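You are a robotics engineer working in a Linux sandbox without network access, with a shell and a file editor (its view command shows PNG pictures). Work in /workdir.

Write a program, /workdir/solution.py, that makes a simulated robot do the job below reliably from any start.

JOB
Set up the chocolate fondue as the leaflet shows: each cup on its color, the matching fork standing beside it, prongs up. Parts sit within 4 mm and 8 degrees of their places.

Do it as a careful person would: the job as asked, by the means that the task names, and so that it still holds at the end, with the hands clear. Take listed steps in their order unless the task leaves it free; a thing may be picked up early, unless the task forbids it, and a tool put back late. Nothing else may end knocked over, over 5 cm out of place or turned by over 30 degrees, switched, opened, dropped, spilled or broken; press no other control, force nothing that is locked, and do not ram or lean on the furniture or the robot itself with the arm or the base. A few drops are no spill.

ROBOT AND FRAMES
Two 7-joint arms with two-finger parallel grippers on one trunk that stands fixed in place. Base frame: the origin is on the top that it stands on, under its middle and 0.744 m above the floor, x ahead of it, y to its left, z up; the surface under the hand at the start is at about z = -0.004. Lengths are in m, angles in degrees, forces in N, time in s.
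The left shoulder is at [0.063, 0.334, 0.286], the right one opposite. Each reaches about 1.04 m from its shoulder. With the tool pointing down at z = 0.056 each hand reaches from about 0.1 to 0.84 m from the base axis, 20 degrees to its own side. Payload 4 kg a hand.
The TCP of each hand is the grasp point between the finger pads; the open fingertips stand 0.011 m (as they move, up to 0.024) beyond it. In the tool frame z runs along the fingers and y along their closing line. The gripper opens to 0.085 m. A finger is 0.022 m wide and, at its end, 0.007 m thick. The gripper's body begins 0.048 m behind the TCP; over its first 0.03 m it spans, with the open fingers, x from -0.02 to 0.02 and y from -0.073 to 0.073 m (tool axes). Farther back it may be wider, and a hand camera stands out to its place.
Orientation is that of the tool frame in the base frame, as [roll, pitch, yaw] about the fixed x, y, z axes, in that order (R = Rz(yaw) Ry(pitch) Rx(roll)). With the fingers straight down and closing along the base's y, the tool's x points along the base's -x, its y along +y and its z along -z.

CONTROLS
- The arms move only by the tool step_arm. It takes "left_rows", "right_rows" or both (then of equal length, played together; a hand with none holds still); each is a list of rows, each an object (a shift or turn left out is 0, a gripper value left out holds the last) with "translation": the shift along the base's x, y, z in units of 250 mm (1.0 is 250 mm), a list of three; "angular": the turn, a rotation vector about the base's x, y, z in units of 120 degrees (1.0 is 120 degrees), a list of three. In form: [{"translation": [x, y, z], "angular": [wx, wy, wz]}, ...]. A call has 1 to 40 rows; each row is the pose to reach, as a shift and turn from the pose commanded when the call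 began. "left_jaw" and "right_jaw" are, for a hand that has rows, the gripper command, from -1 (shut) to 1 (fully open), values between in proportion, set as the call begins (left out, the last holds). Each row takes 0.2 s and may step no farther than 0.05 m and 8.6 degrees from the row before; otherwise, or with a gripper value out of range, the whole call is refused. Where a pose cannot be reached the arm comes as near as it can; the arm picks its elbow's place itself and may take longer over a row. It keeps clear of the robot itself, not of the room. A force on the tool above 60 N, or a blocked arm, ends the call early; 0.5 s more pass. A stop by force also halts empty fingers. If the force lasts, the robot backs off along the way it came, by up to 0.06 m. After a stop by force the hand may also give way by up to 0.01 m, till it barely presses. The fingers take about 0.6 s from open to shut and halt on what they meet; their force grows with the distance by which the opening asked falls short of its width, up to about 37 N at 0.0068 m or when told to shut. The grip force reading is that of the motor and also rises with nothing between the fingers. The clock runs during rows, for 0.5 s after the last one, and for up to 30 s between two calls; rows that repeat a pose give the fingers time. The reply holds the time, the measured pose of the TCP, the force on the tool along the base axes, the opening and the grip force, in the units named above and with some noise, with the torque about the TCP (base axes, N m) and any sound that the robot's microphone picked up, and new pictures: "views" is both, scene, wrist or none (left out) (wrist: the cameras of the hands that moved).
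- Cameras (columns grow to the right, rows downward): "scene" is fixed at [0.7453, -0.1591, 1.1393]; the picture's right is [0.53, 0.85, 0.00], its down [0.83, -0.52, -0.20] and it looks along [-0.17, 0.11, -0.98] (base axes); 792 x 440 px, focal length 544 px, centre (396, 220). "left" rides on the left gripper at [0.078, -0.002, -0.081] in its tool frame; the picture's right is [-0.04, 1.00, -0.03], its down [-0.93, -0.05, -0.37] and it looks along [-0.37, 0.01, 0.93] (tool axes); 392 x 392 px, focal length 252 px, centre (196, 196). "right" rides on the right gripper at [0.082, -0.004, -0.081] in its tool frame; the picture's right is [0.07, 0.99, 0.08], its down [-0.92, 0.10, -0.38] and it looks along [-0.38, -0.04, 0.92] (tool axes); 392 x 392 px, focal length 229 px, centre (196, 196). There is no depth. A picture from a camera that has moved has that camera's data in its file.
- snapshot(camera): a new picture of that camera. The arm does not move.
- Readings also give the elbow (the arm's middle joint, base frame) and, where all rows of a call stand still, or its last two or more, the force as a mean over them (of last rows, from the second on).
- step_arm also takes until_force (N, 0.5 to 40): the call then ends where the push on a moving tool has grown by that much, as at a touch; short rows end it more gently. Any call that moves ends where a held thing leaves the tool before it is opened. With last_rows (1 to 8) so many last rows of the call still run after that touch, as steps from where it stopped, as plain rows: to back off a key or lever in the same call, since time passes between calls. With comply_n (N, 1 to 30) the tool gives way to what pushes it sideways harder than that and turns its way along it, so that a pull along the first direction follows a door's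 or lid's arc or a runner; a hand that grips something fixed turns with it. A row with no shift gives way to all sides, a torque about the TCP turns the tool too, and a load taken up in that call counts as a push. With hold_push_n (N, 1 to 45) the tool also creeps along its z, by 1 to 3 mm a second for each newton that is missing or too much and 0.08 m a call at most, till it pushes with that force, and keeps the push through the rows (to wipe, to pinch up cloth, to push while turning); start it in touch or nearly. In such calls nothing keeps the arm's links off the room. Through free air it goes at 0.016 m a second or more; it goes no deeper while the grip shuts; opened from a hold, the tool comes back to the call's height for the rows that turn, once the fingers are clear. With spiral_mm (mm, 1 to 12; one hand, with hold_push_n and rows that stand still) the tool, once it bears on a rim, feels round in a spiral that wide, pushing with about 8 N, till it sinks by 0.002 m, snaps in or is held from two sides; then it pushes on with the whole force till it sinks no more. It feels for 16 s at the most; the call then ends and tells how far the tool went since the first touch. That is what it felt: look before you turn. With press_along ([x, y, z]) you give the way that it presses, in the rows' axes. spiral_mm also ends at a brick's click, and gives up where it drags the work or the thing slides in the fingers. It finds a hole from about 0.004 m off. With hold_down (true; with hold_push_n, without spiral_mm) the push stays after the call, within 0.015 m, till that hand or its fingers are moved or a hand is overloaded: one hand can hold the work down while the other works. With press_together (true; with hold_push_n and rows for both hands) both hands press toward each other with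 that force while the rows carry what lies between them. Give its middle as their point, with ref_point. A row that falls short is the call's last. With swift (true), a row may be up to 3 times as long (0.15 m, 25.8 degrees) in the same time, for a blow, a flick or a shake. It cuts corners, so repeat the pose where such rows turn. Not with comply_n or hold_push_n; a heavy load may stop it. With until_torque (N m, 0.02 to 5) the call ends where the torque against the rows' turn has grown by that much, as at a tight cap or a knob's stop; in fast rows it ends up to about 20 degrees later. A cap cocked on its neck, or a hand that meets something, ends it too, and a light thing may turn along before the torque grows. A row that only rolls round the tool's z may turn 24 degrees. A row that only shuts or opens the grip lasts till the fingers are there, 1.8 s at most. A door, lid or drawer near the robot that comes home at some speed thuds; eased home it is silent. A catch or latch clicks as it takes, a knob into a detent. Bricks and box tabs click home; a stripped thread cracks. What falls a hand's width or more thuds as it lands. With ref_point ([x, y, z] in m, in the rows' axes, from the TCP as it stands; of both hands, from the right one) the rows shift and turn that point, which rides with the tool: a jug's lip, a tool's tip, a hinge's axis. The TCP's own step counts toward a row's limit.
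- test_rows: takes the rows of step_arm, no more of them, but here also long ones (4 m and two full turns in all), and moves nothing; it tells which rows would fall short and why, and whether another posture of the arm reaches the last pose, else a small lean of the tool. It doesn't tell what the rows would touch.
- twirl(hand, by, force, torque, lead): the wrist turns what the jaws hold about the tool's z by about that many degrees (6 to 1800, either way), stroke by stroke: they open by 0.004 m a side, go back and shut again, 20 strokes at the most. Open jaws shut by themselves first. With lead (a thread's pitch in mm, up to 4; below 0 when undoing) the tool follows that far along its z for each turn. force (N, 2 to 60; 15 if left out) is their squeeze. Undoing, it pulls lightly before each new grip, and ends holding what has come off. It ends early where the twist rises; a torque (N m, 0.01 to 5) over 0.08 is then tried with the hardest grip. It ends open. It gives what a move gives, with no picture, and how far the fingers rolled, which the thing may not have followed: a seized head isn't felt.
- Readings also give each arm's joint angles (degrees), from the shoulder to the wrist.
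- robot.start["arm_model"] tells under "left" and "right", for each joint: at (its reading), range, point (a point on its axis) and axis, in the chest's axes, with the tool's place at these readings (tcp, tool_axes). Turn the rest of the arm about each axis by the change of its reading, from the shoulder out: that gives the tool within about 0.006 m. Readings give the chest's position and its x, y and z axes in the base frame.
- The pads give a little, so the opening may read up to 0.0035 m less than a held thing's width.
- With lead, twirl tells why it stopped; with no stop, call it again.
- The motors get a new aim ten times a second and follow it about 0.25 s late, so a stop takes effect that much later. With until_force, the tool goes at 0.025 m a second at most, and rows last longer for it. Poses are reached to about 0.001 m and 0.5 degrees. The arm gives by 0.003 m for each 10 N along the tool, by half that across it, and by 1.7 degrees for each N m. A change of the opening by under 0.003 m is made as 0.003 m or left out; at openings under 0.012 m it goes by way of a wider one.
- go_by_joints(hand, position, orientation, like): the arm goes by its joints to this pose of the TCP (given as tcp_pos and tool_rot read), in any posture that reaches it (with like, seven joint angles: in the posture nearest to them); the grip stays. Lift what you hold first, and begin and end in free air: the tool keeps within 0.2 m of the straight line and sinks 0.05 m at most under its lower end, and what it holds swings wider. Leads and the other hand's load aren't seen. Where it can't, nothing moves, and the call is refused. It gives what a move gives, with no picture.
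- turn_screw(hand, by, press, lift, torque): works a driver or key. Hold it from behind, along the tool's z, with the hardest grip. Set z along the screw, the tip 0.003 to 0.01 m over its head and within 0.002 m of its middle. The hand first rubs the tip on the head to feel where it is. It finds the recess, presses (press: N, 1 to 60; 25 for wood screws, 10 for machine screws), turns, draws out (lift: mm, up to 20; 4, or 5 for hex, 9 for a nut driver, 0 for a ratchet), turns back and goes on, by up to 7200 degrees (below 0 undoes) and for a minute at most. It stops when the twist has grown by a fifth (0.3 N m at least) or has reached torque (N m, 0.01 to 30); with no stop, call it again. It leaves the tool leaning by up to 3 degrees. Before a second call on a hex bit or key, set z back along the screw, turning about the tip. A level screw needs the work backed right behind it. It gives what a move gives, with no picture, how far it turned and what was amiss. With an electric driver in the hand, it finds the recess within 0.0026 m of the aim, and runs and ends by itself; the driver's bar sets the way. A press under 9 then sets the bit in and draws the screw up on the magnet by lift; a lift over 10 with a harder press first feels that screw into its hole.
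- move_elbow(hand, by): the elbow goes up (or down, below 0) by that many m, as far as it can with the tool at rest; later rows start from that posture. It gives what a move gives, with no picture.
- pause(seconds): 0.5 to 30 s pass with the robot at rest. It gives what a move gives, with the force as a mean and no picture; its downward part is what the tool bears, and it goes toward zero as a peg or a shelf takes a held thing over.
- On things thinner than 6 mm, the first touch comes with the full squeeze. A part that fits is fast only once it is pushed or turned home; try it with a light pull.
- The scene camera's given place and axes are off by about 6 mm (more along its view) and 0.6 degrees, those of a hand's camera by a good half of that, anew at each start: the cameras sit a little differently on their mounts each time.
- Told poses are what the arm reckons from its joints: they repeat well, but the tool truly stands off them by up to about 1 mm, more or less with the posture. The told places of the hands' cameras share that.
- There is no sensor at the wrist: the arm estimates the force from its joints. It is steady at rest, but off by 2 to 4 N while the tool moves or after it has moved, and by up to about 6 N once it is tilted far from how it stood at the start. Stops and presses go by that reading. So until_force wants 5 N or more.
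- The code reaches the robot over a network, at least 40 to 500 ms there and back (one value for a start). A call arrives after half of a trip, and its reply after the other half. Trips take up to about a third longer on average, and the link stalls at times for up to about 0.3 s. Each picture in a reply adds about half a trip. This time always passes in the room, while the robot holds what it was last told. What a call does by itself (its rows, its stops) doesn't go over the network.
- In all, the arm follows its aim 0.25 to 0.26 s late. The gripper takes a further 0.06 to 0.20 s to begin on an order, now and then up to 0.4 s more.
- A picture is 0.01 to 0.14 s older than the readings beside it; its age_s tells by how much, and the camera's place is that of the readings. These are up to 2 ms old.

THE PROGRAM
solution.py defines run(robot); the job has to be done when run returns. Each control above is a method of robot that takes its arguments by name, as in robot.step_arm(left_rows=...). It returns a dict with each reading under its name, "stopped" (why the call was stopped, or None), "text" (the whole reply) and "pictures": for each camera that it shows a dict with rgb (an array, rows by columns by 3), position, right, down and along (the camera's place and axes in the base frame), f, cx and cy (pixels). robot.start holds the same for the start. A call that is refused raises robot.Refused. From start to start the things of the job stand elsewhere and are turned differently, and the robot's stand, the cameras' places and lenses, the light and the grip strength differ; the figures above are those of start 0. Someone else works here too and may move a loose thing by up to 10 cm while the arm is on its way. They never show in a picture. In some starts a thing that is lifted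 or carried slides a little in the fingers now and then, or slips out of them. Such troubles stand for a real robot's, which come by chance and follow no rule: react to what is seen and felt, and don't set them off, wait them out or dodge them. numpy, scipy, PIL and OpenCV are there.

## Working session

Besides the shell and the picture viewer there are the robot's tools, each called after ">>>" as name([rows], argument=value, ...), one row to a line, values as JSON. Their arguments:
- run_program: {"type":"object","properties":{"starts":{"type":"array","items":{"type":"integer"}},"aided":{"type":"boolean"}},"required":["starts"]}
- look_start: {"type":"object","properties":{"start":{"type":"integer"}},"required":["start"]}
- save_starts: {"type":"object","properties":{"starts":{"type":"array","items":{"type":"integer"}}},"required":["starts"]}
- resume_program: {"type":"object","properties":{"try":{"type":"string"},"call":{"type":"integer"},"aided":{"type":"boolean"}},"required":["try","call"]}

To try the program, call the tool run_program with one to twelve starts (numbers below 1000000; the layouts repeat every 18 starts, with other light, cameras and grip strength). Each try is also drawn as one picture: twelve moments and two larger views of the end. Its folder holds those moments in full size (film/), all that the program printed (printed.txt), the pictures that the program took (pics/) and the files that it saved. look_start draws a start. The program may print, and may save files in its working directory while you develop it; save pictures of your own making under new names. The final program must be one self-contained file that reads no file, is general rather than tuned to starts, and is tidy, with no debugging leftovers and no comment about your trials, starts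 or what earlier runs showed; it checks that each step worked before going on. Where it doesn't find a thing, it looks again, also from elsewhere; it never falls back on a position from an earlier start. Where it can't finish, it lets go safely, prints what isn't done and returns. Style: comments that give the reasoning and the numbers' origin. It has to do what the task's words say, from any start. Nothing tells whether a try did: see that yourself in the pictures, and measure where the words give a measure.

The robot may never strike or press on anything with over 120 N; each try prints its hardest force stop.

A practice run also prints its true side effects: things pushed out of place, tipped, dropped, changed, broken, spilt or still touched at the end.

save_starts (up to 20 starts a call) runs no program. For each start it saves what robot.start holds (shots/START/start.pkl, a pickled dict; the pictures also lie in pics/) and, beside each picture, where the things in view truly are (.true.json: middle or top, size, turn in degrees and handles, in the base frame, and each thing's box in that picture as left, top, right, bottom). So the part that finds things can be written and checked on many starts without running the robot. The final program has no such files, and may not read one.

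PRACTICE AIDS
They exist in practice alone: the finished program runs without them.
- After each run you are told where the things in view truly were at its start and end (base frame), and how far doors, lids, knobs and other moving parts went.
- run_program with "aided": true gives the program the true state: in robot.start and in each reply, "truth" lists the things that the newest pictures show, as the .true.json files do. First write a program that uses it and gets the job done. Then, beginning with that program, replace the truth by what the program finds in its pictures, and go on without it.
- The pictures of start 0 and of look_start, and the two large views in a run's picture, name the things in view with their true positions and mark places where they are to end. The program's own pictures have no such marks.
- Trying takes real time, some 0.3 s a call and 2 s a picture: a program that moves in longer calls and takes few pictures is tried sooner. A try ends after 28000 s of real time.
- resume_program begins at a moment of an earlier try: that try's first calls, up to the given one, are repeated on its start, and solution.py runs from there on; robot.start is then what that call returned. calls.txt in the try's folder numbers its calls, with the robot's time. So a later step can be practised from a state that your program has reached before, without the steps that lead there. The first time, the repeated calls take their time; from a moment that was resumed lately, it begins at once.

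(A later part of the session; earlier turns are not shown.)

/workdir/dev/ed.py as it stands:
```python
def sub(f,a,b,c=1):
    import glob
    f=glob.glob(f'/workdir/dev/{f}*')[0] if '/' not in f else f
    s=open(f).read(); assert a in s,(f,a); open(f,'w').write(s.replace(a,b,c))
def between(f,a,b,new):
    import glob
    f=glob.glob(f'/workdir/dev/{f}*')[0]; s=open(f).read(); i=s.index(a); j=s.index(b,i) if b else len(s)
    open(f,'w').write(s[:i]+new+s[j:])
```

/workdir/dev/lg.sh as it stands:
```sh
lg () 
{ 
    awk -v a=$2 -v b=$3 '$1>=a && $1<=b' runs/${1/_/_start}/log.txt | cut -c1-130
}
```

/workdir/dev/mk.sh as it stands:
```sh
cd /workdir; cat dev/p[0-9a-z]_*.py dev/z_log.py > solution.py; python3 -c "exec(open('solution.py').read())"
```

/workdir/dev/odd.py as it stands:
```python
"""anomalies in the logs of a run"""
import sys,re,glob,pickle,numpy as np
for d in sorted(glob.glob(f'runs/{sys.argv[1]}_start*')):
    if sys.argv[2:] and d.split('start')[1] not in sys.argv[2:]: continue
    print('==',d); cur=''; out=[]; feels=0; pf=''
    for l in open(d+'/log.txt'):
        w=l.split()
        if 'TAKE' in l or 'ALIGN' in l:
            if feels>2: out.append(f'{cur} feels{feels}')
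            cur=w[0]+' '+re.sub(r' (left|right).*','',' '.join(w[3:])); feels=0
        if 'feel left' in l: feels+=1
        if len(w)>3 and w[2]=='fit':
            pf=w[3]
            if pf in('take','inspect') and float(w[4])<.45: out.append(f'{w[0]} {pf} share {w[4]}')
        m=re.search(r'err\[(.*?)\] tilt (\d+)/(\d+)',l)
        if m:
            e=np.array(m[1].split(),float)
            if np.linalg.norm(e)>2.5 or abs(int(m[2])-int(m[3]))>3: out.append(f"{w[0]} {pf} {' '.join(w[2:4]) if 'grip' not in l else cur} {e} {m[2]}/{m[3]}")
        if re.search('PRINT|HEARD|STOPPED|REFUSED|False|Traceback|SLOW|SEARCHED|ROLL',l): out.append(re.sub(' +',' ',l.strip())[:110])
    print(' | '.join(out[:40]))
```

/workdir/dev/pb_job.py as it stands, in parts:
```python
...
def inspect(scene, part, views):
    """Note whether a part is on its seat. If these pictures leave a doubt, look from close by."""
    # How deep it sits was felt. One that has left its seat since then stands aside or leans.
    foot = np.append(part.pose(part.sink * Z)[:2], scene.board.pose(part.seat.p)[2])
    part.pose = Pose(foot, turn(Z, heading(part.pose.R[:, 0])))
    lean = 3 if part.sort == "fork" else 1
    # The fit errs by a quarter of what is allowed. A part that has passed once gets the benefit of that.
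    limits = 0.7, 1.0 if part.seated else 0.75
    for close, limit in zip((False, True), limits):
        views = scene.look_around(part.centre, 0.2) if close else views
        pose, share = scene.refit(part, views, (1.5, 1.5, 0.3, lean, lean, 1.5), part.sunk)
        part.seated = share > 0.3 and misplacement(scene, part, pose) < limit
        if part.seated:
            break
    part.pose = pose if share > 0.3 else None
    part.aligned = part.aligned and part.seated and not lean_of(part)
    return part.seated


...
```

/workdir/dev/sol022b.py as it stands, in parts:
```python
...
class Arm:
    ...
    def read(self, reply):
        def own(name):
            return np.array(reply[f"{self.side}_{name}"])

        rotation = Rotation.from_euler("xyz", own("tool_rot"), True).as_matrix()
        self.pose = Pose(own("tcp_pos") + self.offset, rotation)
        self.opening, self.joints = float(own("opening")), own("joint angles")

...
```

>>> run_program(starts=[99,98], aided=true)

```text
start 99: the program ran to its end; ended at 1124 s after 658 calls; force stops 0; side effects: none; picture: runs/028_start99/film.png
truly, at the start (base frame, m): fondue board middle [0.527, 0.052, 0.005], turned -7.0 degrees; candle holder middle [0.538, 0.351, 0.006], turned -87.0 degrees; tea light middle [0.528, 0.411, 0.005], turned -110.0 degrees; stand post middle [0.529, 0.464, 0.039], turned 178.0 degrees; stand post middle [0.467, 0.444, 0.039], turned -173.0 degrees; stand post middle [0.52, 0.505, 0.039], turned 163.0 degrees; stand post middle [0.479, 0.495, 0.039], turned -123.0 degrees; pot rest middle [0.369, 0.443, 0.009], turned -75.0 degrees; fondue pot middle [0.421, 0.329, 0.028], turned -83.0 degrees; red dipping cup middle [0.601, 0.431, 0.016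], turned 42.0 degrees; red fondue fork middle [0.501, -0.301, 0.004], turned -86.0 degrees; orange dipping cup middle [0.665, -0.27, 0.016], turned -76.0 degrees; orange fondue fork middle [0.499, -0.182, 0.004], turned -90.0 degrees; yellow dipping cup middle [0.596, 0.521, 0.016], turned -179.0 degrees; yellow fondue fork middle [0.506, -0.376, 0.004], turned -86.0 degrees; green dipping cup middle [0.686, -0.335, 0.016], turned -118.0 degrees
truly, at the end (base frame, m): fondue board middle [0.527, 0.052, 0.005], turned -7.0 degrees; stand post middle [0.578, 0.092, 0.043], turned 83.0 degrees; stand post middle [0.567, 0.001, 0.043], turned 98.0 degrees; pot rest middle [0.527, 0.053, 0.079], turned 173.0 degrees; fondue pot middle [0.523, 0.028, 0.106], turned -9.0 degrees; red dipping cup middle [0.426, 0.13, 0.029], turned 49.0 degrees; red fondue fork middle [0.376, 0.137, 0.094], turned -7.0 degrees; orange dipping cup middle [0.417, 0.066, 0.029], turned 52.0 degrees; orange fondue fork middle [0.368, 0.073, 0.094], turned -7.0 degrees; yellow dipping cup middle [0.409, 0.003, 0.029], turned 98.0 degrees; yellow fondue fork middle [0.36, 0.01, 0.094], turned 173.0 degrees; green dipping cup middle [0.646, 0.1, 0.029], turned -67.0 degrees; green fondue fork middle [0.695, 0.095, 0.094], turned -7.0 degrees; blue dipping cup middle [0.638, 0.038, 0.029], turned 158.0 degrees; blue fondue fork middle [0.687, 0.032, 0.094], turned 173.0 degrees; purple dipping cup middle [0.629, -0.025, 0.029], turned -172.0 degrees
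571 TIP orange fork
600 TIP red fork
658 The fondue is set up.
calls 658 clock 1124.0 cpu 92

start 98: the program ran to its end; ended at 1373 s after 723 calls; force stops 0; side effects: none; picture: runs/028_start98/film.png
truly, at the start (base frame, m): fondue board middle [0.478, -0.083, 0.008], turned 71.0 degrees; candle holder middle [0.535, 0.158, 0.008], turned -104.0 degrees; tea light middle [0.549, 0.224, 0.008], turned -159.0 degrees; stand post middle [0.577, 0.256, 0.04], turned -24.0 degrees; stand post middle [0.518, 0.252, 0.04], turned -10.0 degrees; stand post middle [0.588, 0.294, 0.04], turned -34.0 degrees; stand post middle [0.551, 0.306, 0.04], turned 102.0 degrees; pot rest middle [0.446, 0.313, 0.011], turned -107.0 degrees; fondue pot middle [0.43, 0.195, 0.029], turned -107.0 degrees; red dipping cup middle [0.634, 0.197, 0.017], turned -55.0 degrees; red fondue fork middle [0.342, -0.447, 0.006], turned -96.0 degrees; orange dipping cup middle [0.525, -0.443, 0.017], turned 10.0 degrees; orange fondue fork middle [0.364, -0.334, 0.006], turned 79.0 degrees; yellow dipping cup middle [0.666, 0.266, 0.017], turned -135.0 degrees; yellow fondue fork middle [0.334, -0.522, 0.006], turned -96.0 degrees; green dipping cup middle [0.511, -0.526, 0.017], turned -6.0 degrees
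truly, at the end (base frame, m): fondue board middle [0.478, -0.083, 0.008], turned 71.0 degrees; stand post middle [0.452, -0.028, 0.043], turned -57.0 degrees; stand post middle [0.533, -0.057, 0.043], turned 70.0 degrees; pot rest middle [0.478, -0.083, 0.077], turned 161.0 degrees; fondue pot middle [0.5, -0.091, 0.103], turned 70.0 degrees; red dipping cup middle [0.386, -0.162, 0.03], turned -28.0 degrees; red fondue fork middle [0.371, -0.206, 0.091], turned -109.0 degrees; orange dipping cup middle [0.443, -0.182, 0.03], turned 35.0 degrees; orange fondue fork middle [0.428, -0.226, 0.091], turned -109.0 degrees; yellow dipping cup middle [0.501, -0.202, 0.03], turned -155.0 degrees; yellow fondue fork middle [0.485, -0.247, 0.091], turned -109.0 degrees; green dipping cup middle [0.456, 0.036, 0.03], turned 79.0 degrees; green fondue fork middle [0.472, 0.079, 0.091], turned 71.0 degrees; blue dipping cup middle [0.513, 0.015, 0.03], turned 138.0 degrees; blue fondue fork middle [0.528, 0.06, 0.091], turned 71.0 degrees; purple dipping cup middle [0.57, -0.004, 0.03], turned 26.0 degrees
75 red cup: it is no longer where it was
613 TIP orange fork
642 yellow fork: the fingers missed its head
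723 The fondue is set up.
calls 723 clock 1373.0 cpu 172
```

```bash
cd /workdir && . dev/lg.sh; lg 028_98 66 130 | grep -i "red cup\|feel\|fit take" | head; echo; lg 028_98 400 730 | grep -B2 -A5 "ALIGN yellow\|inspect yellow fork" | grep -v "fork $" | cut -c1-100 | head -60
```

```text
  69   132   find red cup [0.58, 0.14, 0.09] [0.634 0.197 0.018]
  69   132     red cup err[0.3 0.8 0.2] tilt 0/0 yaw 0/-55
  69   132 TAKE red cup left [0.634 0.198 0.017] tilt 0
  75   174   fit take 0.04 v1 [-0.1  0.2  0. ] [ 0.  0. -0.]
  75   174     red cup err[30.2  4.   0.2] tilt 0/0 yaw 0/-55
  75   174 PRINT red cup: it is no longer where it was
 104   212   find red cup [0.6, 0.3, 0.12] [0.603 0.194 0.018]
 104   212     red cup err[-0.6 -0.2  0.2] tilt 0/0 yaw -0/-55
 104   212 SEARCH red cup
 115   263 SEARCHED red cup [0.603 0.194 0.017] err[-0.8 -0.4  0.2] tilt 0/0 yaw -0/-55

 562  1075   fit inspect 0.75 v1 [-0.  -0.1 -0. ] [-2.9 -1.4 -0.2]
 562  1075     yellow fork err[-3.7  3.9  0.1] tilt 5/0 yaw -64/-155
 562  1075   inspect yellow fork True 0.61
 562  1075 TAKE red fork right [ 0.391 -0.453  0.006] tilt 10
 571  1101   fit take 0.81 v1 [ 0.3 -0.3 -0. ] [-0.  0. -0.]
 571  1101   fit take 0.82 v1 [-0.2 -0.1  0. ] [-0.  -0.   0.1]
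 571  1101     red fork err[-0.3 -1.  -0.2] tilt 90/90 yaw 174/-96
 573  1107   feel left -0.1 [-0.4 -0.5]
--
 632  1215   shut 0.0021 18.5
 635  1221   aligned None
 635  1221 ALIGN yellow fork
 638  1224   fit align_prongs 0.58 v1 [ 0.3 -1.  -0. ] [0.7 1.1 0. ]
 638  1224   fit align_prongs 0.75 v1 [ 0.7 -1.   0. ] [2.2 2.1 0. ]
 638  1224     yellow fork err[-0.  -0.6  0.2] tilt 2/0 yaw -64/-155
 640  1228   feel left 16.7 [0.6 0. ]
 642  1230 PRINT yellow fork: the fingers missed its head
--
 681  1295   fit inspect 0.79 v3 [ 0.   0.5 -0. ] [ 0.6  0.1 -0. ]
 681  1295     yellow fork err[-0.2 -0.6  0.3] tilt 0/0 yaw -64/-155
 681  1295   inspect yellow fork True 0.13
 681  1295   fit inspect 0.79 v3 [ 0.  -0.6 -0.1] [0.7 0.  0. ]
 681  1295   fit inspect 0.74 v3 [-0.2 -0.1 -0.1] [-0.4  0.5 -0. ]
 681  1295   inspect green fork True 0.18
 681  1295   fit inspect 0.83 v3 [-0.2  0.8 -0.2] [ 0.  0. -0.]
--
 687  1306   shut 0.0021 18.5
 690  1312   aligned None
 690  1312 ALIGN yellow fork
 693  1316   fit align_prongs 0.76 v1 [-1.1 -0.6  0.1] [-0.2  0.8  0. ]
 693  1316   fit align_prongs 0.76 v1 [-0.3 -0.2  0. ] [-0.4  0.5  0. ]
 693  1316     yellow fork err[-0.5 -0.8  0.4] tilt 1/0 yaw -64/-155
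 695  1320   feel left -0.0 [-0.1  0.2]
 696  1321   shut 0.0021 18.7
--
 720  1365   fit inspect 0.79 v3 [-0.1  0.  -0.1] [-0.   0.1 -0. ]
 720  1365     yellow fork err[-0.7  0.3  0.2] tilt 0/0 yaw 161/-109
 720  1365   inspect yellow fork True 0.16
 720  1365   fit inspect 0.83 v3 [ 0.2 -0.1 -0.1] [ 0.9 -0.1 -0. ]
 720  1365   fit inspect 0.76 v3 [-0.1 -0.  -0.1] [-0.4  0.5 -0. ]
 720  1365   inspect green fork True 0.21
 720  1365   fit inspect 0.82 v3 [ 0.2  0.2 -0.2] [ 0.5 -0.5 -0.1]
```

```bash
cd /workdir && python3 - <<'E'
exec(open('dev/ed.py').read())
sub('pb','''    lean = 3 if part.sort == "fork" else 1
''','''    lean = 3 if part.sort == "fork" and len(views) != 1 else 1  # one picture can't tell a fork's lean
''')
E
sh dev/mk.sh
```

```text
(no output)
```

>>> run_program(starts=[108,109,110,111,112,113,114,115,116,117,118,119])

```text
start 108: the program ran to its end; ended at 1300 s after 692 calls; force stops 0; side effects: none; picture: runs/029_start108/film.png
truly, at the start (base frame, m): fondue board middle [0.512, -0.063, 0.007], turned -24.0 degrees; candle holder middle [0.53, 0.091, 0.004], turned 85.0 degrees; tea light middle [0.597, 0.061, 0.004], turned 54.0 degrees; stand post middle [0.596, 0.295, 0.04], turned 171.0 degrees; stand post middle [0.557, 0.303, 0.04], turned 159.0 degrees; stand post middle [0.593, 0.361, 0.04], turned -64.0 degrees; stand post middle [0.545, 0.347, 0.04], turned -121.0 degrees; pot rest middle [0.459, 0.339, 0.011], turned -102.0 degrees; fondue pot middle [0.46, 0.209, 0.029], turned -109.0 degrees; red dipping cup middle [0.636, 0.243, 0.017], turned 45.0 degrees; red fondue fork middle [0.404, -0.41, 0.006], turned -103.0 degrees; orange dipping cup middle [0.566, -0.438, 0.017], turned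 -83.0 degrees; orange fondue fork middle [0.433, -0.292, 0.006], turned 71.0 degrees; yellow dipping cup middle [0.665, 0.319, 0.017], turned 39.0 degrees; yellow fondue fork middle [0.387, -0.484, 0.006], turned -103.0 degrees; green dipping cup middle [0.555, -0.515, 0.017], turned 15.0 degrees
truly, at the end (base frame, m): fondue board middle [0.512, -0.063, 0.007], turned -24.0 degrees; stand post middle [0.57, -0.04, 0.044], turned 129.0 degrees; stand post middle [0.49, -0.005, 0.044], turned 148.0 degrees; stand post middle [0.454, -0.085, 0.044], turned -162.0 degrees; pot rest middle [0.512, -0.062, 0.078], turned 156.0 degrees; fondue pot middle [0.503, -0.084, 0.104], turned -24.0 degrees; red dipping cup middle [0.44, 0.036, 0.03], turned 66.0 degrees; red fondue fork middle [0.395, 0.054, 0.092], turned -24.0 degrees; orange dipping cup middle [0.415, -0.02, 0.03], turned 14.0 degrees; orange fondue fork middle [0.373, -0.001, 0.092], turned -24.0 degrees; yellow dipping cup middle [0.39, -0.076, 0.03], turned -45.0 degrees; yellow fondue fork middle [0.348, -0.056, 0.092], turned 156.0 degrees; green dipping cup middle [0.635, -0.05, 0.03], turned 56.0 degrees; green fondue fork middle [0.676, -0.068, 0.092], turned -23.0 degrees; blue dipping cup middle [0.61, -0.105, 0.03], turned -147.0 degrees; blue fondue fork middle [0.652, -0.124, 0.092], turned 156.0 degrees
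153 blue cup: the fingers did not close on it
692 The fondue is set up.
calls 692 clock 1299.5 cpu 166

start 109: the program ran to its end; ended at 2890 s after 1108 calls; force stops 0; side effects: none; picture: runs/029_start109/film.png
truly, at the start (base frame, m): fondue board middle [0.437, 0.044, 0.004], turned 102.0 degrees; candle holder middle [0.599, 0.212, 0.001], turned 126.0 degrees; tea light middle [0.473, 0.383, 0.004], turned -114.0 degrees; stand post middle [0.475, 0.428, 0.036], turned -134.0 degrees; stand post middle [0.437, 0.417, 0.036], turned -7.0 degrees; stand post middle [0.464, 0.466, 0.036], turned 149.0 degrees; stand post middle [0.403, 0.442, 0.036], turned 139.0 degrees; pot rest middle [0.334, 0.405, 0.008], turned -74.0 degrees; fondue pot middle [0.369, 0.294, 0.026], turned 133.0 degrees; red dipping cup middle [0.562, 0.402, 0.014], turned 22.0 degrees; red fondue fork middle [0.549, -0.313, 0.003], turned -88.0 degrees; orange dipping cup middle [0.696, -0.296, 0.014], turned -35.0 degrees; orange fondue fork middle [0.551, -0.194, 0.003], turned 91.0 degrees; yellow dipping cup middle [0.515, 0.485, 0.014], turned -169.0 degrees; yellow fondue fork middle [0.552, -0.39, 0.003], turned -88.0 degrees; green dipping cup middle [0.7, -0.37, 0.014], turned -14.0 degrees
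truly, at the end (base frame, m): fondue board middle [0.437, 0.044, 0.004], turned 102.0 degrees; candle holder middle [0.437, 0.044, 0.018], turned 3.0 degrees; tea light middle [0.434, 0.046, 0.034], turned -83.0 degrees; stand post middle [0.475, 0.428, 0.036], turned -134.0 degrees; stand post middle [0.437, 0.417, 0.036], turned -7.0 degrees; stand post middle [0.464, 0.466, 0.036], turned 149.0 degrees; stand post middle [0.403, 0.442, 0.036], turned 139.0 degrees; pot rest middle [0.334, 0.405, 0.008], turned -74.0 degrees; fondue pot middle [0.369, 0.294, 0.026], turned 133.0 degrees; red dipping cup middle [0.4, -0.071, 0.027], turned -70.0 degrees; red fondue fork middle [0.549, -0.313, 0.003], turned -88.0 degrees; orange dipping cup middle [0.459, -0.059, 0.027], turned -51.0 degrees; orange fondue fork middle [0.551, -0.194, 0.003], turned 91.0 degrees; yellow dipping cup middle [0.518, -0.046, 0.027], turned 175.0 degrees; yellow fondue fork middle [0.552, -0.39, 0.003], turned -88.0 degrees; green dipping cup middle [0.357, 0.135, 0.027], turned 89.0 degrees
214 holder: stopped (left hand): the held thing left the tool; the commanded pose is now the measured one
352 holder: stopped in row 2 (left hand): the held thing left the tool; the commanded pose is now the measured one
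536 tea light: it does not sit right
632 tea light: no hand can take it
727 tea light: no hand can take it
821 tea light: no hand can take it
915 tea light: no hand can take it
1010 tea light: no hand can take it
1105 tea light: no hand can take it
1108 Not done: tea light, post, post, post, post, rest, pot, blue fork, orange fork, purple fork, green fork, yellow fork, red fork
calls 1108 clock 2889.7 cpu 1699

start 110: the program ran to its end; ended at 1038 s after 560 calls; force stops 0; side effects: none; picture: runs/029_start110/film.png
truly, at the start (base frame, m): fondue board middle [0.465, 0.021, 0.008], turned 86.0 degrees; candle holder middle [0.553, 0.275, 0.008], turned -102.0 degrees; tea light middle [0.545, 0.355, 0.008], turned -70.0 degrees; stand post middle [0.571, 0.413, 0.04], turned -120.0 degrees; stand post middle [0.506, 0.404, 0.04], turned -50.0 degrees; stand post middle [0.572, 0.453, 0.04], turned 133.0 degrees; stand post middle [0.53, 0.476, 0.04], turned 171.0 degrees; pot rest middle [0.422, 0.426, 0.011], turned -173.0 degrees; fondue pot middle [0.442, 0.31, 0.03], turned -91.0 degrees; red dipping cup middle [0.624, 0.369, 0.017], turned -58.0 degrees; red fondue fork middle [0.469, -0.326, 0.006], turned -93.0 degrees; orange dipping cup middle [0.64, -0.305, 0.018], turned 143.0 degrees; orange fondue fork middle [0.467, -0.213, 0.006], turned -92.0 degrees; yellow dipping cup middle [0.641, 0.44, 0.017], turned -14.0 degrees; yellow fondue fork middle [0.465, -0.406, 0.006], turned -93.0 degrees; green dipping cup middle [0.641, -0.39, 0.018], turned -39.0 degrees
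truly, at the end (base frame, m): fondue board middle [0.465, 0.021, 0.008], turned 86.0 degrees; candle holder middle [0.465, 0.022, 0.022], turned -138.0 degrees; stand post middle [0.506, -0.026, 0.044], turned 177.0 degrees; stand post middle [0.424, 0.068, 0.044], turned -99.0 degrees; stand post middle [0.513, 0.062, 0.044], turned 109.0 degrees; pot rest middle [0.465, 0.022, 0.079], turned 86.0 degrees; fondue pot middle [0.489, 0.02, 0.105], turned 86.0 degrees; red dipping cup middle [0.395, -0.082, 0.031], turned -48.0 degrees; red fondue fork middle [0.393, -0.13, 0.093], turned -94.0 degrees; orange dipping cup middle [0.457, -0.086, 0.031], turned 121.0 degrees; orange fondue fork middle [0.454, -0.134, 0.093], turned 86.0 degrees; yellow dipping cup middle [0.519, -0.091, 0.031], turned -33.0 degrees; yellow fondue fork middle [0.516, -0.139, 0.093], turned -94.0 degrees; green dipping cup middle [0.412, 0.134, 0.031], turned 19.0 degrees; green fondue fork middle [0.415, 0.18, 0.093], turned -94.0 degrees; blue dipping cup middle [0.473, 0.129, 0.031], turned -8.0 degrees
560 The fondue is set up.
calls 560 clock 1038.3 cpu 99

start 111: the program ran to its end; ended at 1288 s after 725 calls; force stops 0; side effects: none; picture: runs/029_start111/film.png
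truly, at the start (base frame, m): fondue board middle [0.443, -0.083, 0.01], turned 99.0 degrees; candle holder middle [0.566, 0.194, 0.01], turned -4.0 degrees; tea light middle [0.564, 0.256, 0.01], turned 120.0 degrees; stand post middle [0.573, 0.308, 0.042], turned 48.0 degrees; stand post middle [0.511, 0.299, 0.042], turned -97.0 degrees; stand post middle [0.573, 0.347, 0.042], turned -117.0 degrees; stand post middle [0.513, 0.335, 0.042], turned 118.0 degrees; pot rest middle [0.431, 0.324, 0.013], turned 0.0 degrees; fondue pot middle [0.439, 0.205, 0.031], turned -99.0 degrees; red dipping cup middle [0.643, 0.269, 0.019], turned -68.0 degrees; red fondue fork middle [0.408, -0.432, 0.008], turned -92.0 degrees; orange dipping cup middle [0.575, -0.407, 0.02], turned 21.0 degrees; orange fondue fork middle [0.419, -0.313, 0.008], turned 85.0 degrees; yellow dipping cup middle [0.645, 0.329, 0.019], turned 46.0 degrees; yellow fondue fork middle [0.405, -0.508, 0.008], turned -92.0 degrees; green dipping cup middle [0.588, -0.498, 0.02], turned -77.0 degrees
truly, at the end (base frame, m): fondue board middle [0.443, -0.083, 0.01], turned 99.0 degrees; stand post middle [0.492, -0.119, 0.045], turned -4.0 degrees; stand post middle [0.393, -0.047, 0.045], turned -73.0 degrees; stand post middle [0.479, -0.034, 0.045], turned 67.0 degrees; pot rest middle [0.444, -0.083, 0.079], turned -171.0 degrees; fondue pot middle [0.466, -0.078, 0.104], turned 101.0 degrees; red dipping cup middle [0.399, -0.196, 0.032], turned -45.0 degrees; red fondue fork middle [0.408, -0.241, 0.093], turned -81.0 degrees; orange dipping cup middle [0.46, -0.186, 0.032], turned -15.0 degrees; orange fondue fork middle [0.467, -0.232, 0.093], turned -81.0 degrees; yellow dipping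 cup middle [0.519, -0.177, 0.032], turned 39.0 degrees; yellow fondue fork middle [0.526, -0.224, 0.093], turned 99.0 degrees; green dipping cup middle [0.368, 0.011, 0.032], turned -9.0 degrees; green fondue fork middle [0.36, 0.056, 0.093], turned 99.0 degrees; blue dipping cup middle [0.426, 0.02, 0.032], turned -128.0 degrees; blue fondue fork middle [0.42, 0.066, 0.093], turned 99.0 degrees
725 The fondue is set up.
calls 725 clock 1288.4 cpu 130

start 112: the program ran to its end; ended at 1370 s after 619 calls; force stops 0; side effects: none; picture: runs/029_start112/film.png
truly, at the start (base frame, m): fondue board middle [0.564, -0.076, 0.005], turned 79.0 degrees; candle holder middle [0.572, 0.184, 0.005], turned -33.0 degrees; tea light middle [0.594, 0.231, 0.005], turned -54.0 degrees; stand post middle [0.624, 0.291, 0.036], turned -76.0 degrees; stand post middle [0.586, 0.301, 0.036], turned 121.0 degrees; stand post middle [0.635, 0.328, 0.036], turned -114.0 degrees; stand post middle [0.597, 0.339, 0.036], turned -82.0 degrees; pot rest middle [0.486, 0.344, 0.008], turned -99.0 degrees; fondue pot middle [0.459, 0.241, 0.026], turned -123.0 degrees; red dipping cup middle [0.662, 0.233, 0.014], turned 67.0 degrees; red fondue fork middle [0.443, -0.421, 0.003], turned -95.0 degrees; orange dipping cup middle [0.6, -0.424, 0.015], turned -17.0 degrees; orange fondue fork middle [0.452, -0.317, 0.003], turned 87.0 degrees; yellow dipping cup middle [0.707, 0.306, 0.014], turned -166.0 degrees; yellow fondue fork middle [0.436, -0.494, 0.003], turned -95.0 degrees; green dipping cup middle [0.602, -0.484, 0.015], turned -60.0 degrees
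truly, at the end (base frame, m): fondue board middle [0.564, -0.076, 0.005], turned 79.0 degrees; stand post middle [0.529, -0.026, 0.04], turned -139.0 degrees; pot rest middle [0.564, -0.076, 0.073], turned 79.0 degrees; fondue pot middle [0.587, -0.079, 0.098], turned 82.0 degrees; red dipping cup middle [0.486, -0.167, 0.027], turned 87.0 degrees; red fondue fork middle [0.478, -0.212, 0.087], turned -100.0 degrees; orange dipping cup middle [0.545, -0.178, 0.027], turned 1.0 degrees; orange fondue fork middle [0.537, -0.223, 0.087], turned -100.0 degrees; yellow dipping cup middle [0.604, -0.19, 0.027], turned 139.0 degrees; yellow fondue fork middle [0.595, -0.233, 0.087], turned -101.0 degrees; green dipping cup middle [0.525, 0.037, 0.027], turned -10.0 degrees; green fondue fork middle [0.532, 0.082, 0.087], turned 80.0 degrees; blue dipping cup middle [0.582, 0.027, 0.027], turned 50.0 degrees; blue fondue fork middle [0.591, 0.072, 0.087], turned 79.0 degrees; purple dipping cup middle [0.641, 0.016, 0.027], turned 62.0 degrees; purple fondue fork middle [0.649, 0.06, 0.087], turned -100.0 degrees
92 orange cup: it is no longer where it was
619 The fondue is set up.
calls 619 clock 1370.0 cpu 127

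start 113: the program ran to its end; ended at 1144 s after 635 calls; force stops 0; side effects: none; picture: runs/029_start113/film.png
truly, at the start (base frame, m): fondue board middle [0.462, -0.02, 0.004], turned 87.0 degrees; candle holder middle [0.545, 0.243, 0.005], turned 90.0 degrees; tea light middle [0.565, 0.305, 0.004], turned 95.0 degrees; stand post middle [0.593, 0.363, 0.038], turned 108.0 degrees; stand post middle [0.552, 0.371, 0.038], turned -112.0 degrees; stand post middle [0.6, 0.404, 0.038], turned 28.0 degrees; stand post middle [0.559, 0.412, 0.038], turned -143.0 degrees; pot rest middle [0.448, 0.408, 0.008], turned -101.0 degrees; fondue pot middle [0.425, 0.272, 0.027], turned -97.0 degrees; red dipping cup middle [0.657, 0.317, 0.015], turned 91.0 degrees; red fondue fork middle [0.456, -0.37, 0.003], turned -96.0 degrees; orange dipping cup middle [0.619, -0.355, 0.015], turned -50.0 degrees; orange fondue fork middle [0.467, -0.258, 0.003], turned 92.0 degrees; yellow dipping cup middle [0.675, 0.376, 0.015], turned 18.0 degrees; yellow fondue fork middle [0.448, -0.443, 0.003], turned -96.0 degrees; green dipping cup middle [0.616, -0.443, 0.015], turned 9.0 degrees
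truly, at the end (base frame, m): fondue board middle [0.463, -0.02, 0.004], turned 87.0 degrees; stand post middle [0.506, -0.068, 0.042], turned 10.0 degrees; stand post middle [0.511, 0.023, 0.042], turned -9.0 degrees; stand post middle [0.419, 0.028, 0.042], turned 165.0 degrees; pot rest middle [0.463, -0.02, 0.078], turned 177.0 degrees; fondue pot middle [0.488, -0.021, 0.105], turned 88.0 degrees; red dipping cup middle [0.393, -0.128, 0.029], turned -3.0 degrees; red fondue fork middle [0.391, -0.177, 0.093], turned -93.0 degrees; orange dipping cup middle [0.457, -0.131, 0.029], turned 9.0 degrees; orange fondue fork middle [0.454, -0.181, 0.093], turned -93.0 degrees; yellow dipping cup middle [0.52, -0.135, 0.029], turned 0.0 degrees; yellow fondue fork middle [0.518, -0.184, 0.093], turned -93.0 degrees; green dipping cup middle [0.406, 0.094, 0.029], turned 82.0 degrees; green fondue fork middle [0.408, 0.144, 0.093], turned -93.0 degrees; blue dipping cup middle [0.469, 0.091, 0.029], turned -131.0 degrees; blue fondue fork middle [0.471, 0.139, 0.093], turned 87.0 degrees
96 orange cup: it is no longer where it was
635 The fondue is set up.
calls 635 clock 1144.2 cpu 163

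start 114: the program ran to its end; ended at 979 s after 554 calls; force stops 0; side effects: none; picture: runs/029_start114/film.png
truly, at the start (base frame, m): fondue board middle [0.532, -0.087, 0.003], turned 173.0 degrees; candle holder middle [0.543, 0.17, 0.003], turned 68.0 degrees; tea light middle [0.427, 0.08, -0.001], turned 7.0 degrees; stand post middle [0.573, 0.28, 0.034], turned 56.0 degrees; stand post middle [0.508, 0.298, 0.034], turned -20.0 degrees; stand post middle [0.578, 0.342, 0.034], turned 92.0 degrees; stand post middle [0.521, 0.361, 0.034], turned -35.0 degrees; pot rest middle [0.436, 0.353, 0.006], turned -104.0 degrees; fondue pot middle [0.441, 0.236, 0.024], turned -109.0 degrees; red dipping cup middle [0.633, 0.244, 0.012], turned 130.0 degrees; red fondue fork middle [0.465, -0.415, 0.001], turned -95.0 degrees; orange dipping cup middle [0.633, -0.417, 0.012], turned 15.0 degrees; orange fondue fork middle [0.485, -0.296, 0.001], turned -95.0 degrees; yellow dipping cup middle [0.642, 0.313, 0.012], turned 155.0 degrees; yellow fondue fork middle [0.458, -0.49, 0.001], turned -95.0 degrees; green dipping cup middle [0.637, -0.483, 0.012], turned -127.0 degrees
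truly, at the end (base frame, m): fondue board middle [0.532, -0.087, 0.003], turned 173.0 degrees; candle holder middle [0.532, -0.087, 0.016], turned 45.0 degrees; stand post middle [0.57, -0.136, 0.038], turned 20.0 degrees; stand post middle [0.58, -0.049, 0.038], turned -72.0 degrees; pot rest middle [0.532, -0.087, 0.072], turned 173.0 degrees; fondue pot middle [0.536, -0.064, 0.097], turned 173.0 degrees; red dipping cup middle [0.629, -0.16, 0.025], turned 151.0 degrees; red fondue fork middle [0.675, -0.166, 0.086], turned 173.0 degrees; orange dipping cup middle [0.636, -0.101, 0.025], turned 127.0 degrees; orange fondue fork middle [0.682, -0.106, 0.086], turned -7.0 degrees; yellow dipping cup middle [0.644, -0.041, 0.025], turned 103.0 degrees; yellow fondue fork middle [0.69, -0.046, 0.086], turned -7.0 degrees; green dipping cup middle [0.421, -0.135, 0.025], turned -87.0 degrees; green fondue fork middle [0.376, -0.128, 0.086], turned 173.0 degrees; blue dipping cup middle [0.429, -0.075, 0.025], turned -162.0 degrees; blue fondue fork middle [0.383, -0.069, 0.086], turned -7.0 degrees
554 The fondue is set up.
calls 554 clock 978.5 cpu 99

start 115: the program ran to its end; ended at 1401 s after 731 calls; force stops 0; side effects: none; picture: runs/029_start115/film.png
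truly, at the start (base frame, m): fondue board middle [0.507, -0.116, 0.005], turned 176.0 degrees; candle holder middle [0.524, 0.225, 0.005], turned 99.0 degrees; tea light middle [0.525, 0.288, 0.005], turned 175.0 degrees; stand post middle [0.552, 0.349, 0.037], turned -124.0 degrees; stand post middle [0.514, 0.357, 0.037], turned 125.0 degrees; stand post middle [0.56, 0.388, 0.037], turned 99.0 degrees; stand post middle [0.502, 0.398, 0.037], turned -120.0 degrees; pot rest middle [0.418, 0.392, 0.009], turned -104.0 degrees; fondue pot middle [0.427, 0.28, 0.026], turned -128.0 degrees; red dipping cup middle [0.599, 0.309, 0.014], turned -63.0 degrees; red fondue fork middle [0.42, -0.39, 0.003], turned -93.0 degrees; orange dipping cup middle [0.601, -0.365, 0.014], turned 61.0 degrees; orange fondue fork middle [0.437, -0.271, 0.003], turned 87.0 degrees; yellow dipping cup middle [0.607, 0.37, 0.014], turned -108.0 degrees; yellow fondue fork middle [0.417, -0.469, 0.003], turned -93.0 degrees; green dipping cup middle [0.591, -0.452, 0.014], turned 25.0 degrees
truly, at the end (base frame, m): fondue board middle [0.507, -0.116, 0.005], turned 176.0 degrees; stand post middle [0.553, -0.076, 0.04], turned 154.0 degrees; pot rest middle [0.508, -0.116, 0.074], turned 86.0 degrees; fondue pot middle [0.508, -0.093, 0.099], turned 177.0 degrees; red dipping cup middle [0.606, -0.183, 0.027], turned -37.0 degrees; red fondue fork middle [0.652, -0.186, 0.088], turned 176.0 degrees; orange dipping cup middle [0.61, -0.123, 0.027], turned 71.0 degrees; orange fondue fork middle [0.657, -0.127, 0.088], turned 176.0 degrees; yellow dipping cup middle [0.615, -0.064, 0.027], turned 173.0 degrees; yellow fondue fork middle [0.66, -0.068, 0.088], turned -4.0 degrees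; green dipping cup middle [0.4, -0.168, 0.027], turned 65.0 degrees; green fondue fork middle [0.354, -0.165, 0.088], turned 176.0 degrees; blue dipping cup middle [0.403, -0.109, 0.027], turned 58.0 degrees; blue fondue fork middle [0.358, -0.105, 0.088], turned -4.0 degrees; purple dipping cup middle [0.408, -0.05, 0.027], turned 38.0 degrees; purple fondue fork middle [0.363, -0.045, 0.088], turned -4.0 degrees
521 red fork: it is no longer where it was
564 red fork: it is no longer where it was
609 red fork: it is no longer where it was
651 red fork: it is no longer where it was
731 The fondue is set up.
calls 731 clock 1401.3 cpu 153

start 116: the program ran to its end; ended at 1422 s after 670 calls; force stops 0; side effects: none; picture: runs/029_start116/film.png
truly, at the start (base frame, m): fondue board middle [0.478, -0.083, 0.008], turned 71.0 degrees; candle holder middle [0.535, 0.158, 0.008], turned -104.0 degrees; tea light middle [0.549, 0.224, 0.008], turned -159.0 degrees; stand post middle [0.577, 0.256, 0.04], turned -24.0 degrees; stand post middle [0.518, 0.252, 0.04], turned -10.0 degrees; stand post middle [0.588, 0.294, 0.04], turned -34.0 degrees; stand post middle [0.551, 0.306, 0.04], turned 102.0 degrees; pot rest middle [0.446, 0.313, 0.011], turned -107.0 degrees; fondue pot middle [0.43, 0.195, 0.029], turned -107.0 degrees; red dipping cup middle [0.634, 0.197, 0.017], turned -55.0 degrees; red fondue fork middle [0.342, -0.447, 0.006], turned -96.0 degrees; orange dipping cup middle [0.525, -0.443, 0.017], turned 10.0 degrees; orange fondue fork middle [0.364, -0.334, 0.006], turned 79.0 degrees; yellow dipping cup middle [0.666, 0.266, 0.017], turned -135.0 degrees; yellow fondue fork middle [0.334, -0.522, 0.006], turned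 -96.0 degrees; green dipping cup middle [0.511, -0.526, 0.017], turned -6.0 degrees
truly, at the end (base frame, m): fondue board middle [0.478, -0.083, 0.008], turned 71.0 degrees; candle holder middle [0.478, -0.084, 0.021], turned -124.0 degrees; tea light middle [0.479, -0.084, 0.029], turned -117.0 degrees; stand post middle [0.452, -0.028, 0.043], turned -56.0 degrees; stand post middle [0.533, -0.057, 0.043], turned -44.0 degrees; stand post middle [0.505, -0.139, 0.043], turned -127.0 degrees; stand post middle [0.423, -0.11, 0.043], turned 70.0 degrees; pot rest middle [0.478, -0.083, 0.077], turned 160.0 degrees; fondue pot middle [0.501, -0.091, 0.103], turned 71.0 degrees; red dipping cup middle [0.386, -0.163, 0.03], turned -126.0 degrees; red fondue fork middle [0.37, -0.207, 0.091], turned -109.0 degrees; orange dipping cup middle [0.443, -0.183, 0.03], turned 52.0 degrees; orange fondue fork middle [0.429, -0.226, 0.091], turned -109.0 degrees; yellow dipping cup middle [0.5, -0.202, 0.03], turned -154.0 degrees; yellow fondue fork middle [0.485, -0.247, 0.091], turned -109.0 degrees; green dipping cup middle [0.456, 0.036, 0.03], turned 78.0 degrees
97 orange cup: the fingers met something
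670 The fondue is set up.
calls 670 clock 1421.8 cpu 174

start 117: the program ran to its end; ended at 1042 s after 544 calls; force stops 0; side effects: none; picture: runs/029_start117/film.png
truly, at the start (base frame, m): fondue board middle [0.527, 0.052, 0.005], turned -7.0 degrees; candle holder middle [0.538, 0.351, 0.006], turned -87.0 degrees; tea light middle [0.528, 0.411, 0.005], turned -110.0 degrees; stand post middle [0.529, 0.464, 0.039], turned 178.0 degrees; stand post middle [0.467, 0.444, 0.039], turned -173.0 degrees; stand post middle [0.52, 0.505, 0.039], turned 163.0 degrees; stand post middle [0.479, 0.495, 0.039], turned -123.0 degrees; pot rest middle [0.369, 0.443, 0.009], turned -75.0 degrees; fondue pot middle [0.421, 0.329, 0.028], turned -83.0 degrees; red dipping cup middle [0.601, 0.431, 0.016], turned 42.0 degrees; red fondue fork middle [0.501, -0.301, 0.004], turned -86.0 degrees; orange dipping cup middle [0.665, -0.27, 0.016], turned -76.0 degrees; orange fondue fork middle [0.499, -0.182, 0.004], turned -90.0 degrees; yellow dipping cup middle [0.596, 0.521, 0.016], turned -179.0 degrees; yellow fondue fork middle [0.506, -0.376, 0.004], turned -86.0 degrees; green dipping cup middle [0.686, -0.335, 0.016], turned -118.0 degrees
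truly, at the end (base frame, m): fondue board middle [0.527, 0.052, 0.005], turned -7.0 degrees; stand post middle [0.488, 0.103, 0.043], turned 83.0 degrees; stand post middle [0.579, 0.092, 0.043], turned 134.0 degrees; pot rest middle [0.528, 0.052, 0.079], turned 173.0 degrees; fondue pot middle [0.524, 0.028, 0.106], turned -9.0 degrees; red dipping cup middle [0.425, 0.13, 0.029], turned 50.0 degrees; red fondue fork middle [0.377, 0.136, 0.094], turned -8.0 degrees; orange dipping cup middle [0.417, 0.066, 0.029], turned 52.0 degrees; orange fondue fork middle [0.368, 0.072, 0.094], turned -8.0 degrees; yellow dipping cup middle [0.409, 0.003, 0.029], turned 99.0 degrees; yellow fondue fork middle [0.361, 0.01, 0.094], turned 173.0 degrees; green dipping cup middle [0.645, 0.101, 0.029], turned -66.0 degrees; green fondue fork middle [0.695, 0.095, 0.094], turned -7.0 degrees; blue dipping cup middle [0.638, 0.037, 0.029], turned 159.0 degrees; blue fondue fork middle [0.687, 0.032, 0.094], turned 173.0 degrees; purple dipping cup middle [0.63, -0.025, 0.029], turned -171.0 degrees
544 The fondue is set up.
calls 544 clock 1041.9 cpu 99

start 118: the program ran to its end; ended at 1163 s after 641 calls; force stops 0; side effects: none; picture: runs/029_start118/film.png
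truly, at the start (base frame, m): fondue board middle [0.439, -0.021, 0.006], turned 67.0 degrees; candle holder middle [0.581, 0.174, 0.006], turned -67.0 degrees; tea light middle [0.598, 0.273, 0.006], turned 148.0 degrees; stand post middle [0.613, 0.309, 0.037], turned 146.0 degrees; stand post middle [0.575, 0.318, 0.037], turned -136.0 degrees; stand post middle [0.623, 0.346, 0.037], turned -178.0 degrees; stand post middle [0.585, 0.356, 0.037], turned 46.0 degrees; pot rest middle [0.481, 0.358, 0.009], turned -104.0 degrees; fondue pot middle [0.481, 0.245, 0.027], turned 89.0 degrees; red dipping cup middle [0.663, 0.243, 0.015], turned -130.0 degrees; red fondue fork middle [0.401, -0.397, 0.004], turned -106.0 degrees; orange dipping cup middle [0.572, -0.432, 0.015], turned 99.0 degrees; orange fondue fork middle [0.441, -0.299, 0.004], turned 76.0 degrees; yellow dipping cup middle [0.673, 0.331, 0.015], turned 113.0 degrees; yellow fondue fork middle [0.379, -0.471, 0.004], turned -106.0 degrees; green dipping cup middle [0.535, -0.509, 0.015], turned 87.0 degrees
truly, at the end (base frame, m): fondue board middle [0.439, -0.021, 0.006], turned 67.0 degrees; stand post middle [0.416, 0.036, 0.041], turned 47.0 degrees; stand post middle [0.462, -0.077, 0.041], turned -176.0 degrees; stand post middle [0.494, 0.002, 0.041], turned 143.0 degrees; pot rest middle [0.439, -0.02, 0.074], turned 157.0 degrees; fondue pot middle [0.459, -0.03, 0.1], turned 66.0 degrees; red dipping cup middle [0.343, -0.093, 0.028], turned -137.0 degrees; red fondue fork middle [0.326, -0.136, 0.088], turned -113.0 degrees; orange dipping cup middle [0.399, -0.116, 0.028], turned 91.0 degrees; orange fondue fork middle [0.38, -0.159, 0.088], turned -113.0 degrees; yellow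 dipping cup middle [0.453, -0.139, 0.028], turned 74.0 degrees; yellow fondue fork middle [0.435, -0.182, 0.088], turned -113.0 degrees; green dipping cup middle [0.425, 0.098, 0.028], turned 156.0 degrees; green fondue fork middle [0.443, 0.14, 0.088], turned 67.0 degrees; blue dipping cup middle [0.48, 0.074, 0.028], turned 170.0 degrees; blue fondue fork middle [0.498, 0.117, 0.088], turned 67.0 degrees
97 orange cup: the fingers did not close on it
641 The fondue is set up.
calls 641 clock 1163.1 cpu 146

start 119: the program ran to its end; ended at 977 s after 556 calls; force stops 0; side effects: none; picture: runs/029_start119/film.png
truly, at the start (base frame, m): fondue board middle [0.473, 0.036, 0.006], turned 175.0 degrees; candle holder middle [0.538, 0.324, 0.006], turned -45.0 degrees; tea light middle [0.61, 0.227, 0.002], turned -67.0 degrees; stand post middle [0.529, 0.455, 0.039], turned 107.0 degrees; stand post middle [0.501, 0.421, 0.039], turned 109.0 degrees; stand post middle [0.522, 0.496, 0.039], turned 35.0 degrees; stand post middle [0.455, 0.489, 0.039], turned -94.0 degrees; pot rest middle [0.373, 0.436, 0.009], turned -80.0 degrees; fondue pot middle [0.42, 0.325, 0.028], turned -92.0 degrees; red dipping cup middle [0.609, 0.432, 0.016], turned -51.0 degrees; red fondue fork middle [0.453, -0.281, 0.003], turned -92.0 degrees; orange dipping cup middle [0.615, -0.276, 0.016], turned 18.0 degrees; orange fondue fork middle [0.464, -0.171, 0.003], turned 95.0 degrees; yellow dipping cup middle [0.576, 0.506, 0.016], turned 8.0 degrees; yellow fondue fork middle [0.451, -0.353, 0.003], turned -92.0 degrees; green dipping cup middle [0.615, -0.347, 0.016], turned 136.0 degrees
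truly, at the end (base frame, m): fondue board middle [0.473, 0.036, 0.006], turned 175.0 degrees; stand post middle [0.522, 0.077, 0.043], turned 17.0 degrees; stand post middle [0.514, -0.013, 0.043], turned -144.0 degrees; pot rest middle [0.473, 0.037, 0.079], turned 175.0 degrees; fondue pot middle [0.475, 0.061, 0.105], turned 176.0 degrees; red dipping cup middle [0.577, -0.037, 0.029], turned -40.0 degrees; red fondue fork middle [0.627, -0.042, 0.094], turned 175.0 degrees; orange dipping cup middle [0.584, 0.027, 0.029], turned 13.0 degrees; orange fondue fork middle [0.632, 0.022, 0.094], turned 175.0 degrees; yellow dipping cup middle [0.589, 0.089, 0.029], turned -72.0 degrees; yellow fondue fork middle [0.638, 0.086, 0.094], turned -5.0 degrees; green dipping cup middle [0.358, -0.017, 0.029], turned 176.0 degrees; green fondue fork middle [0.308, -0.012, 0.094], turned 175.0 degrees; blue dipping cup middle [0.363, 0.046, 0.029], turned 167.0 degrees; blue fondue fork middle [0.314, 0.051, 0.094], turned 175.0 degrees; purple dipping cup middle [0.369, 0.11, 0.029], turned -31.0 degrees
556 The fondue is set up.
calls 556 clock 977.5 cpu 103
```

```bash
cd /workdir; python3 dev/odd.py 029 2>&1 | cut -c1-150 | head -70; . dev/lg.sh; lg 029_109 200 540 | grep -v "find \|sightings\|fit_board\|tray\|cup" | grep -v "fit inspect 0.[5-9].* v3" | cut -c1-120 | head -60
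```

```text
== runs/029_start108
108 inspect share 0.44 | 153 295 PRINT blue cup: the fingers did not close on it | 193 384 SEARCHED blue cup [0.603 0.256 0.017] | 375 take share 0.17
== runs/029_start109
75 take share 0.44 | 93 take share 0.44 | 88 orange cup feels6 | 167 blue cup feels3 | 212 381 STOPPED go_by_joints stopped (left hand): the held thin
== runs/029_start110
93 take share 0.43 | 560 1038 PRINT The fondue is set up.
== runs/029_start111
315 take share 0.40 | 360 blue fork feels44 | 725 1288 PRINT The fondue is set up.
== runs/029_start112
92 take share 0.06 | 92 224 PRINT orange cup: it is no longer where it was | 133 328 SEARCHED orange cup [ 0.558 -0.413 0.014] | 619 1370 PRINT The fo
== runs/029_start113
96 take share 0.04 | 96 196 PRINT orange cup: it is no longer where it was | 137 283 SEARCHED orange cup [ 0.595 -0.375 0.014] | 369 take share 0.40 |
== runs/029_start114
90 orange cup feels3 | 233 post feels3 | 267 post feels3 | 324 take share 0.31 | 391 yellow fork feels3 | 462 inspect share 0.44 | 554 978 PRINT The f
== runs/029_start115
309 take share 0.33 | 336 take share 0.40 | 374 inspect share 0.34 | 446 inspect share 0.23 | 521 1004 PRINT red fork: it is no longer where it was | 
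== runs/029_start116
97 229 PRINT orange cup: the fingers met something | 137 326 SEARCHED orange cup [ 0.487 -0.463 0.017] | 670 1422 PRINT The fondue is set up.
== runs/029_start117
544 1042 PRINT The fondue is set up.
== runs/029_start118
97 200 PRINT orange cup: the fingers did not close on it | 137 285 SEARCHED orange cup [ 0.531 -0.4 0.015] | 641 1163 PRINT The fondue is set up.
== runs/029_start119
75 take share 0.40 | 305 take share 0.36 | 393 take share 0.40 | 556 978 PRINT The fondue is set up.
 200   361   shut 0.0647 0.1
 202   362   fit inspect 0.68 v1 [ 0.1 -2.1  0.1] [-0.1  1.6  0. ]
 202   362 TAKE holder left [0.599 0.212 0.001] tilt 0
 207   372   fit take 0.61 v1 [ 0.4  0.1 -0.1] [ 0.   0.  -0.4]
 209   377   feel left -0.1 [-0.5  0.4]
 210   378   shut 0.0429 39.8
 211   380   took 0.0429
 212   381 STOPPED go_by_joints stopped (left hand): the held thing left the tool; the commanded pose is now the measure
 214   384 PRINT holder: stopped (left hand): the held thing left the tool; the commanded pose is now the measured one
 242   419 FIND_BOARD
 242   419 SEARCH holder
 309   690 SEARCHED holder [0.539 0.111 0.015] 
 320   739 FIND_BOARD
 320   739 TAKE holder right [0.539 0.111 0.015] tilt 28
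 326   756   fit take 0.41 v1 [ 0.5  0.1 -0.1] [-0.  0.  0.]
 328   761   feel left -0.6 [-0.3  0.2]
 329   763   shut 0.0433 39.2
 330   764   took 0.0433
 330   764 SET_DOWN [ 0.6    0.212 -0.007]
 337   777   fit check_grip 0.41 v1 [ 0.6  0.4 -0.4] [ 0.  -0.2 -0. ]
 337   777   fit check_grip 0.40 v1 [ 0.1  0.2 -2.2] [-0.  0. -0.]
 337   777   fit check_grip 0.41 v1 [ 0.2  0.2 -2.7] [-0.  1. -0.]
 337   777     grip 0.0433 
 339   781   feel left 5.3 [-0.8  0.5]
 341   784 TAKE holder left [0.599 0.213 0.001] tilt 0
 346   794   fit take 0.49 v1 [-0.1  0.2 -0. ] [-0.   0.  -0.1]
 348   799   feel left 0.0 [-0.  0.]
 349   801   shut 0.0433 40.1
 350   802 STOPPED step_arm stopped in row 2 (left hand): the held thing left the tool; the commanded pose is now the me
 352   805 PRINT holder: stopped in row 2 (left hand): the held thing left the tool; the commanded pose is now the measu
 381   843 FIND_BOARD
 381   843 SEARCH holder
 391   891 SEARCHED holder [0.597 0.213 0.001] 
 402   913 FIND_BOARD
 402   913 TAKE holder left [0.597 0.213 0.001] tilt 0
 406   921   fit take 0.50 v1 [ 0.9 -0.1 -0.1] [0. 0. 0.]
 408   926   feel left -0.3 [-0.5  0.3]
 409   928   shut 0.0429 39.6
 410   929   took 0.0429
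 412   931   fit check_grip 0.51 v1 [ 0.2 -0.1 -0.1] [-0.  -0.1  0. ]
 412   931   fit check_grip 0.51 v1 [ 0.3 -0.1 -0.3] [-0.  -0.1  0. ]
 412   931   fit check_grip 0.51 v1 [ 1.3 -0.  -1.9] [-0.  -1.3  0. ]
 412   931     grip 0.0429 
 414   935   feel left 6.6 [0.3 0.1]
 417   937   fit inspect 0.60 v1 [-0.3 -0.1 -0.1] [0.6 0.4 0.1]
 417   937   inspect holder True 0.12
 417   937 TAKE tea light left [0.473 0.383 0.004] tilt 0
 421   943   fit take 0.85 v1 [ 0.   0.1 -0. ] [ 0.   0.  -0.2]
 423   948   feel left -0.3 [ 0. -0.]
 424   949   shut 0.0351 11.4
 425   951   took 0.0351
 429   956   fit check_grip 0.74 v1 [0.2 0.  0. ] [0.  0.1 0. ]
 429   956   fit check_grip 0.74 v1 [0.2 0.  0.1] [0.  0.1 0. ]
 429   956   fit check_grip 0.74 v1 [ 0.7  0.  -0.2] [ 0.   0.7 -0. ]
 429   956     grip 0.0351 
 431   960   feel left 14.7 [0.1 0.2]
 434   961   fit check_grip 0.75 v1 [-0.1 -0.  -0.1] [0.  0.1 0. ]
 434   961   fit check_grip 0.75 v1 [-0.  -0.  -0.2] [0. 0. 0.]
 434   961   fit check_grip 0.75 v1 [-0.2 -0.   0. ] [0.  0.2 0. ]
 434   961     grip 0.0351 
```

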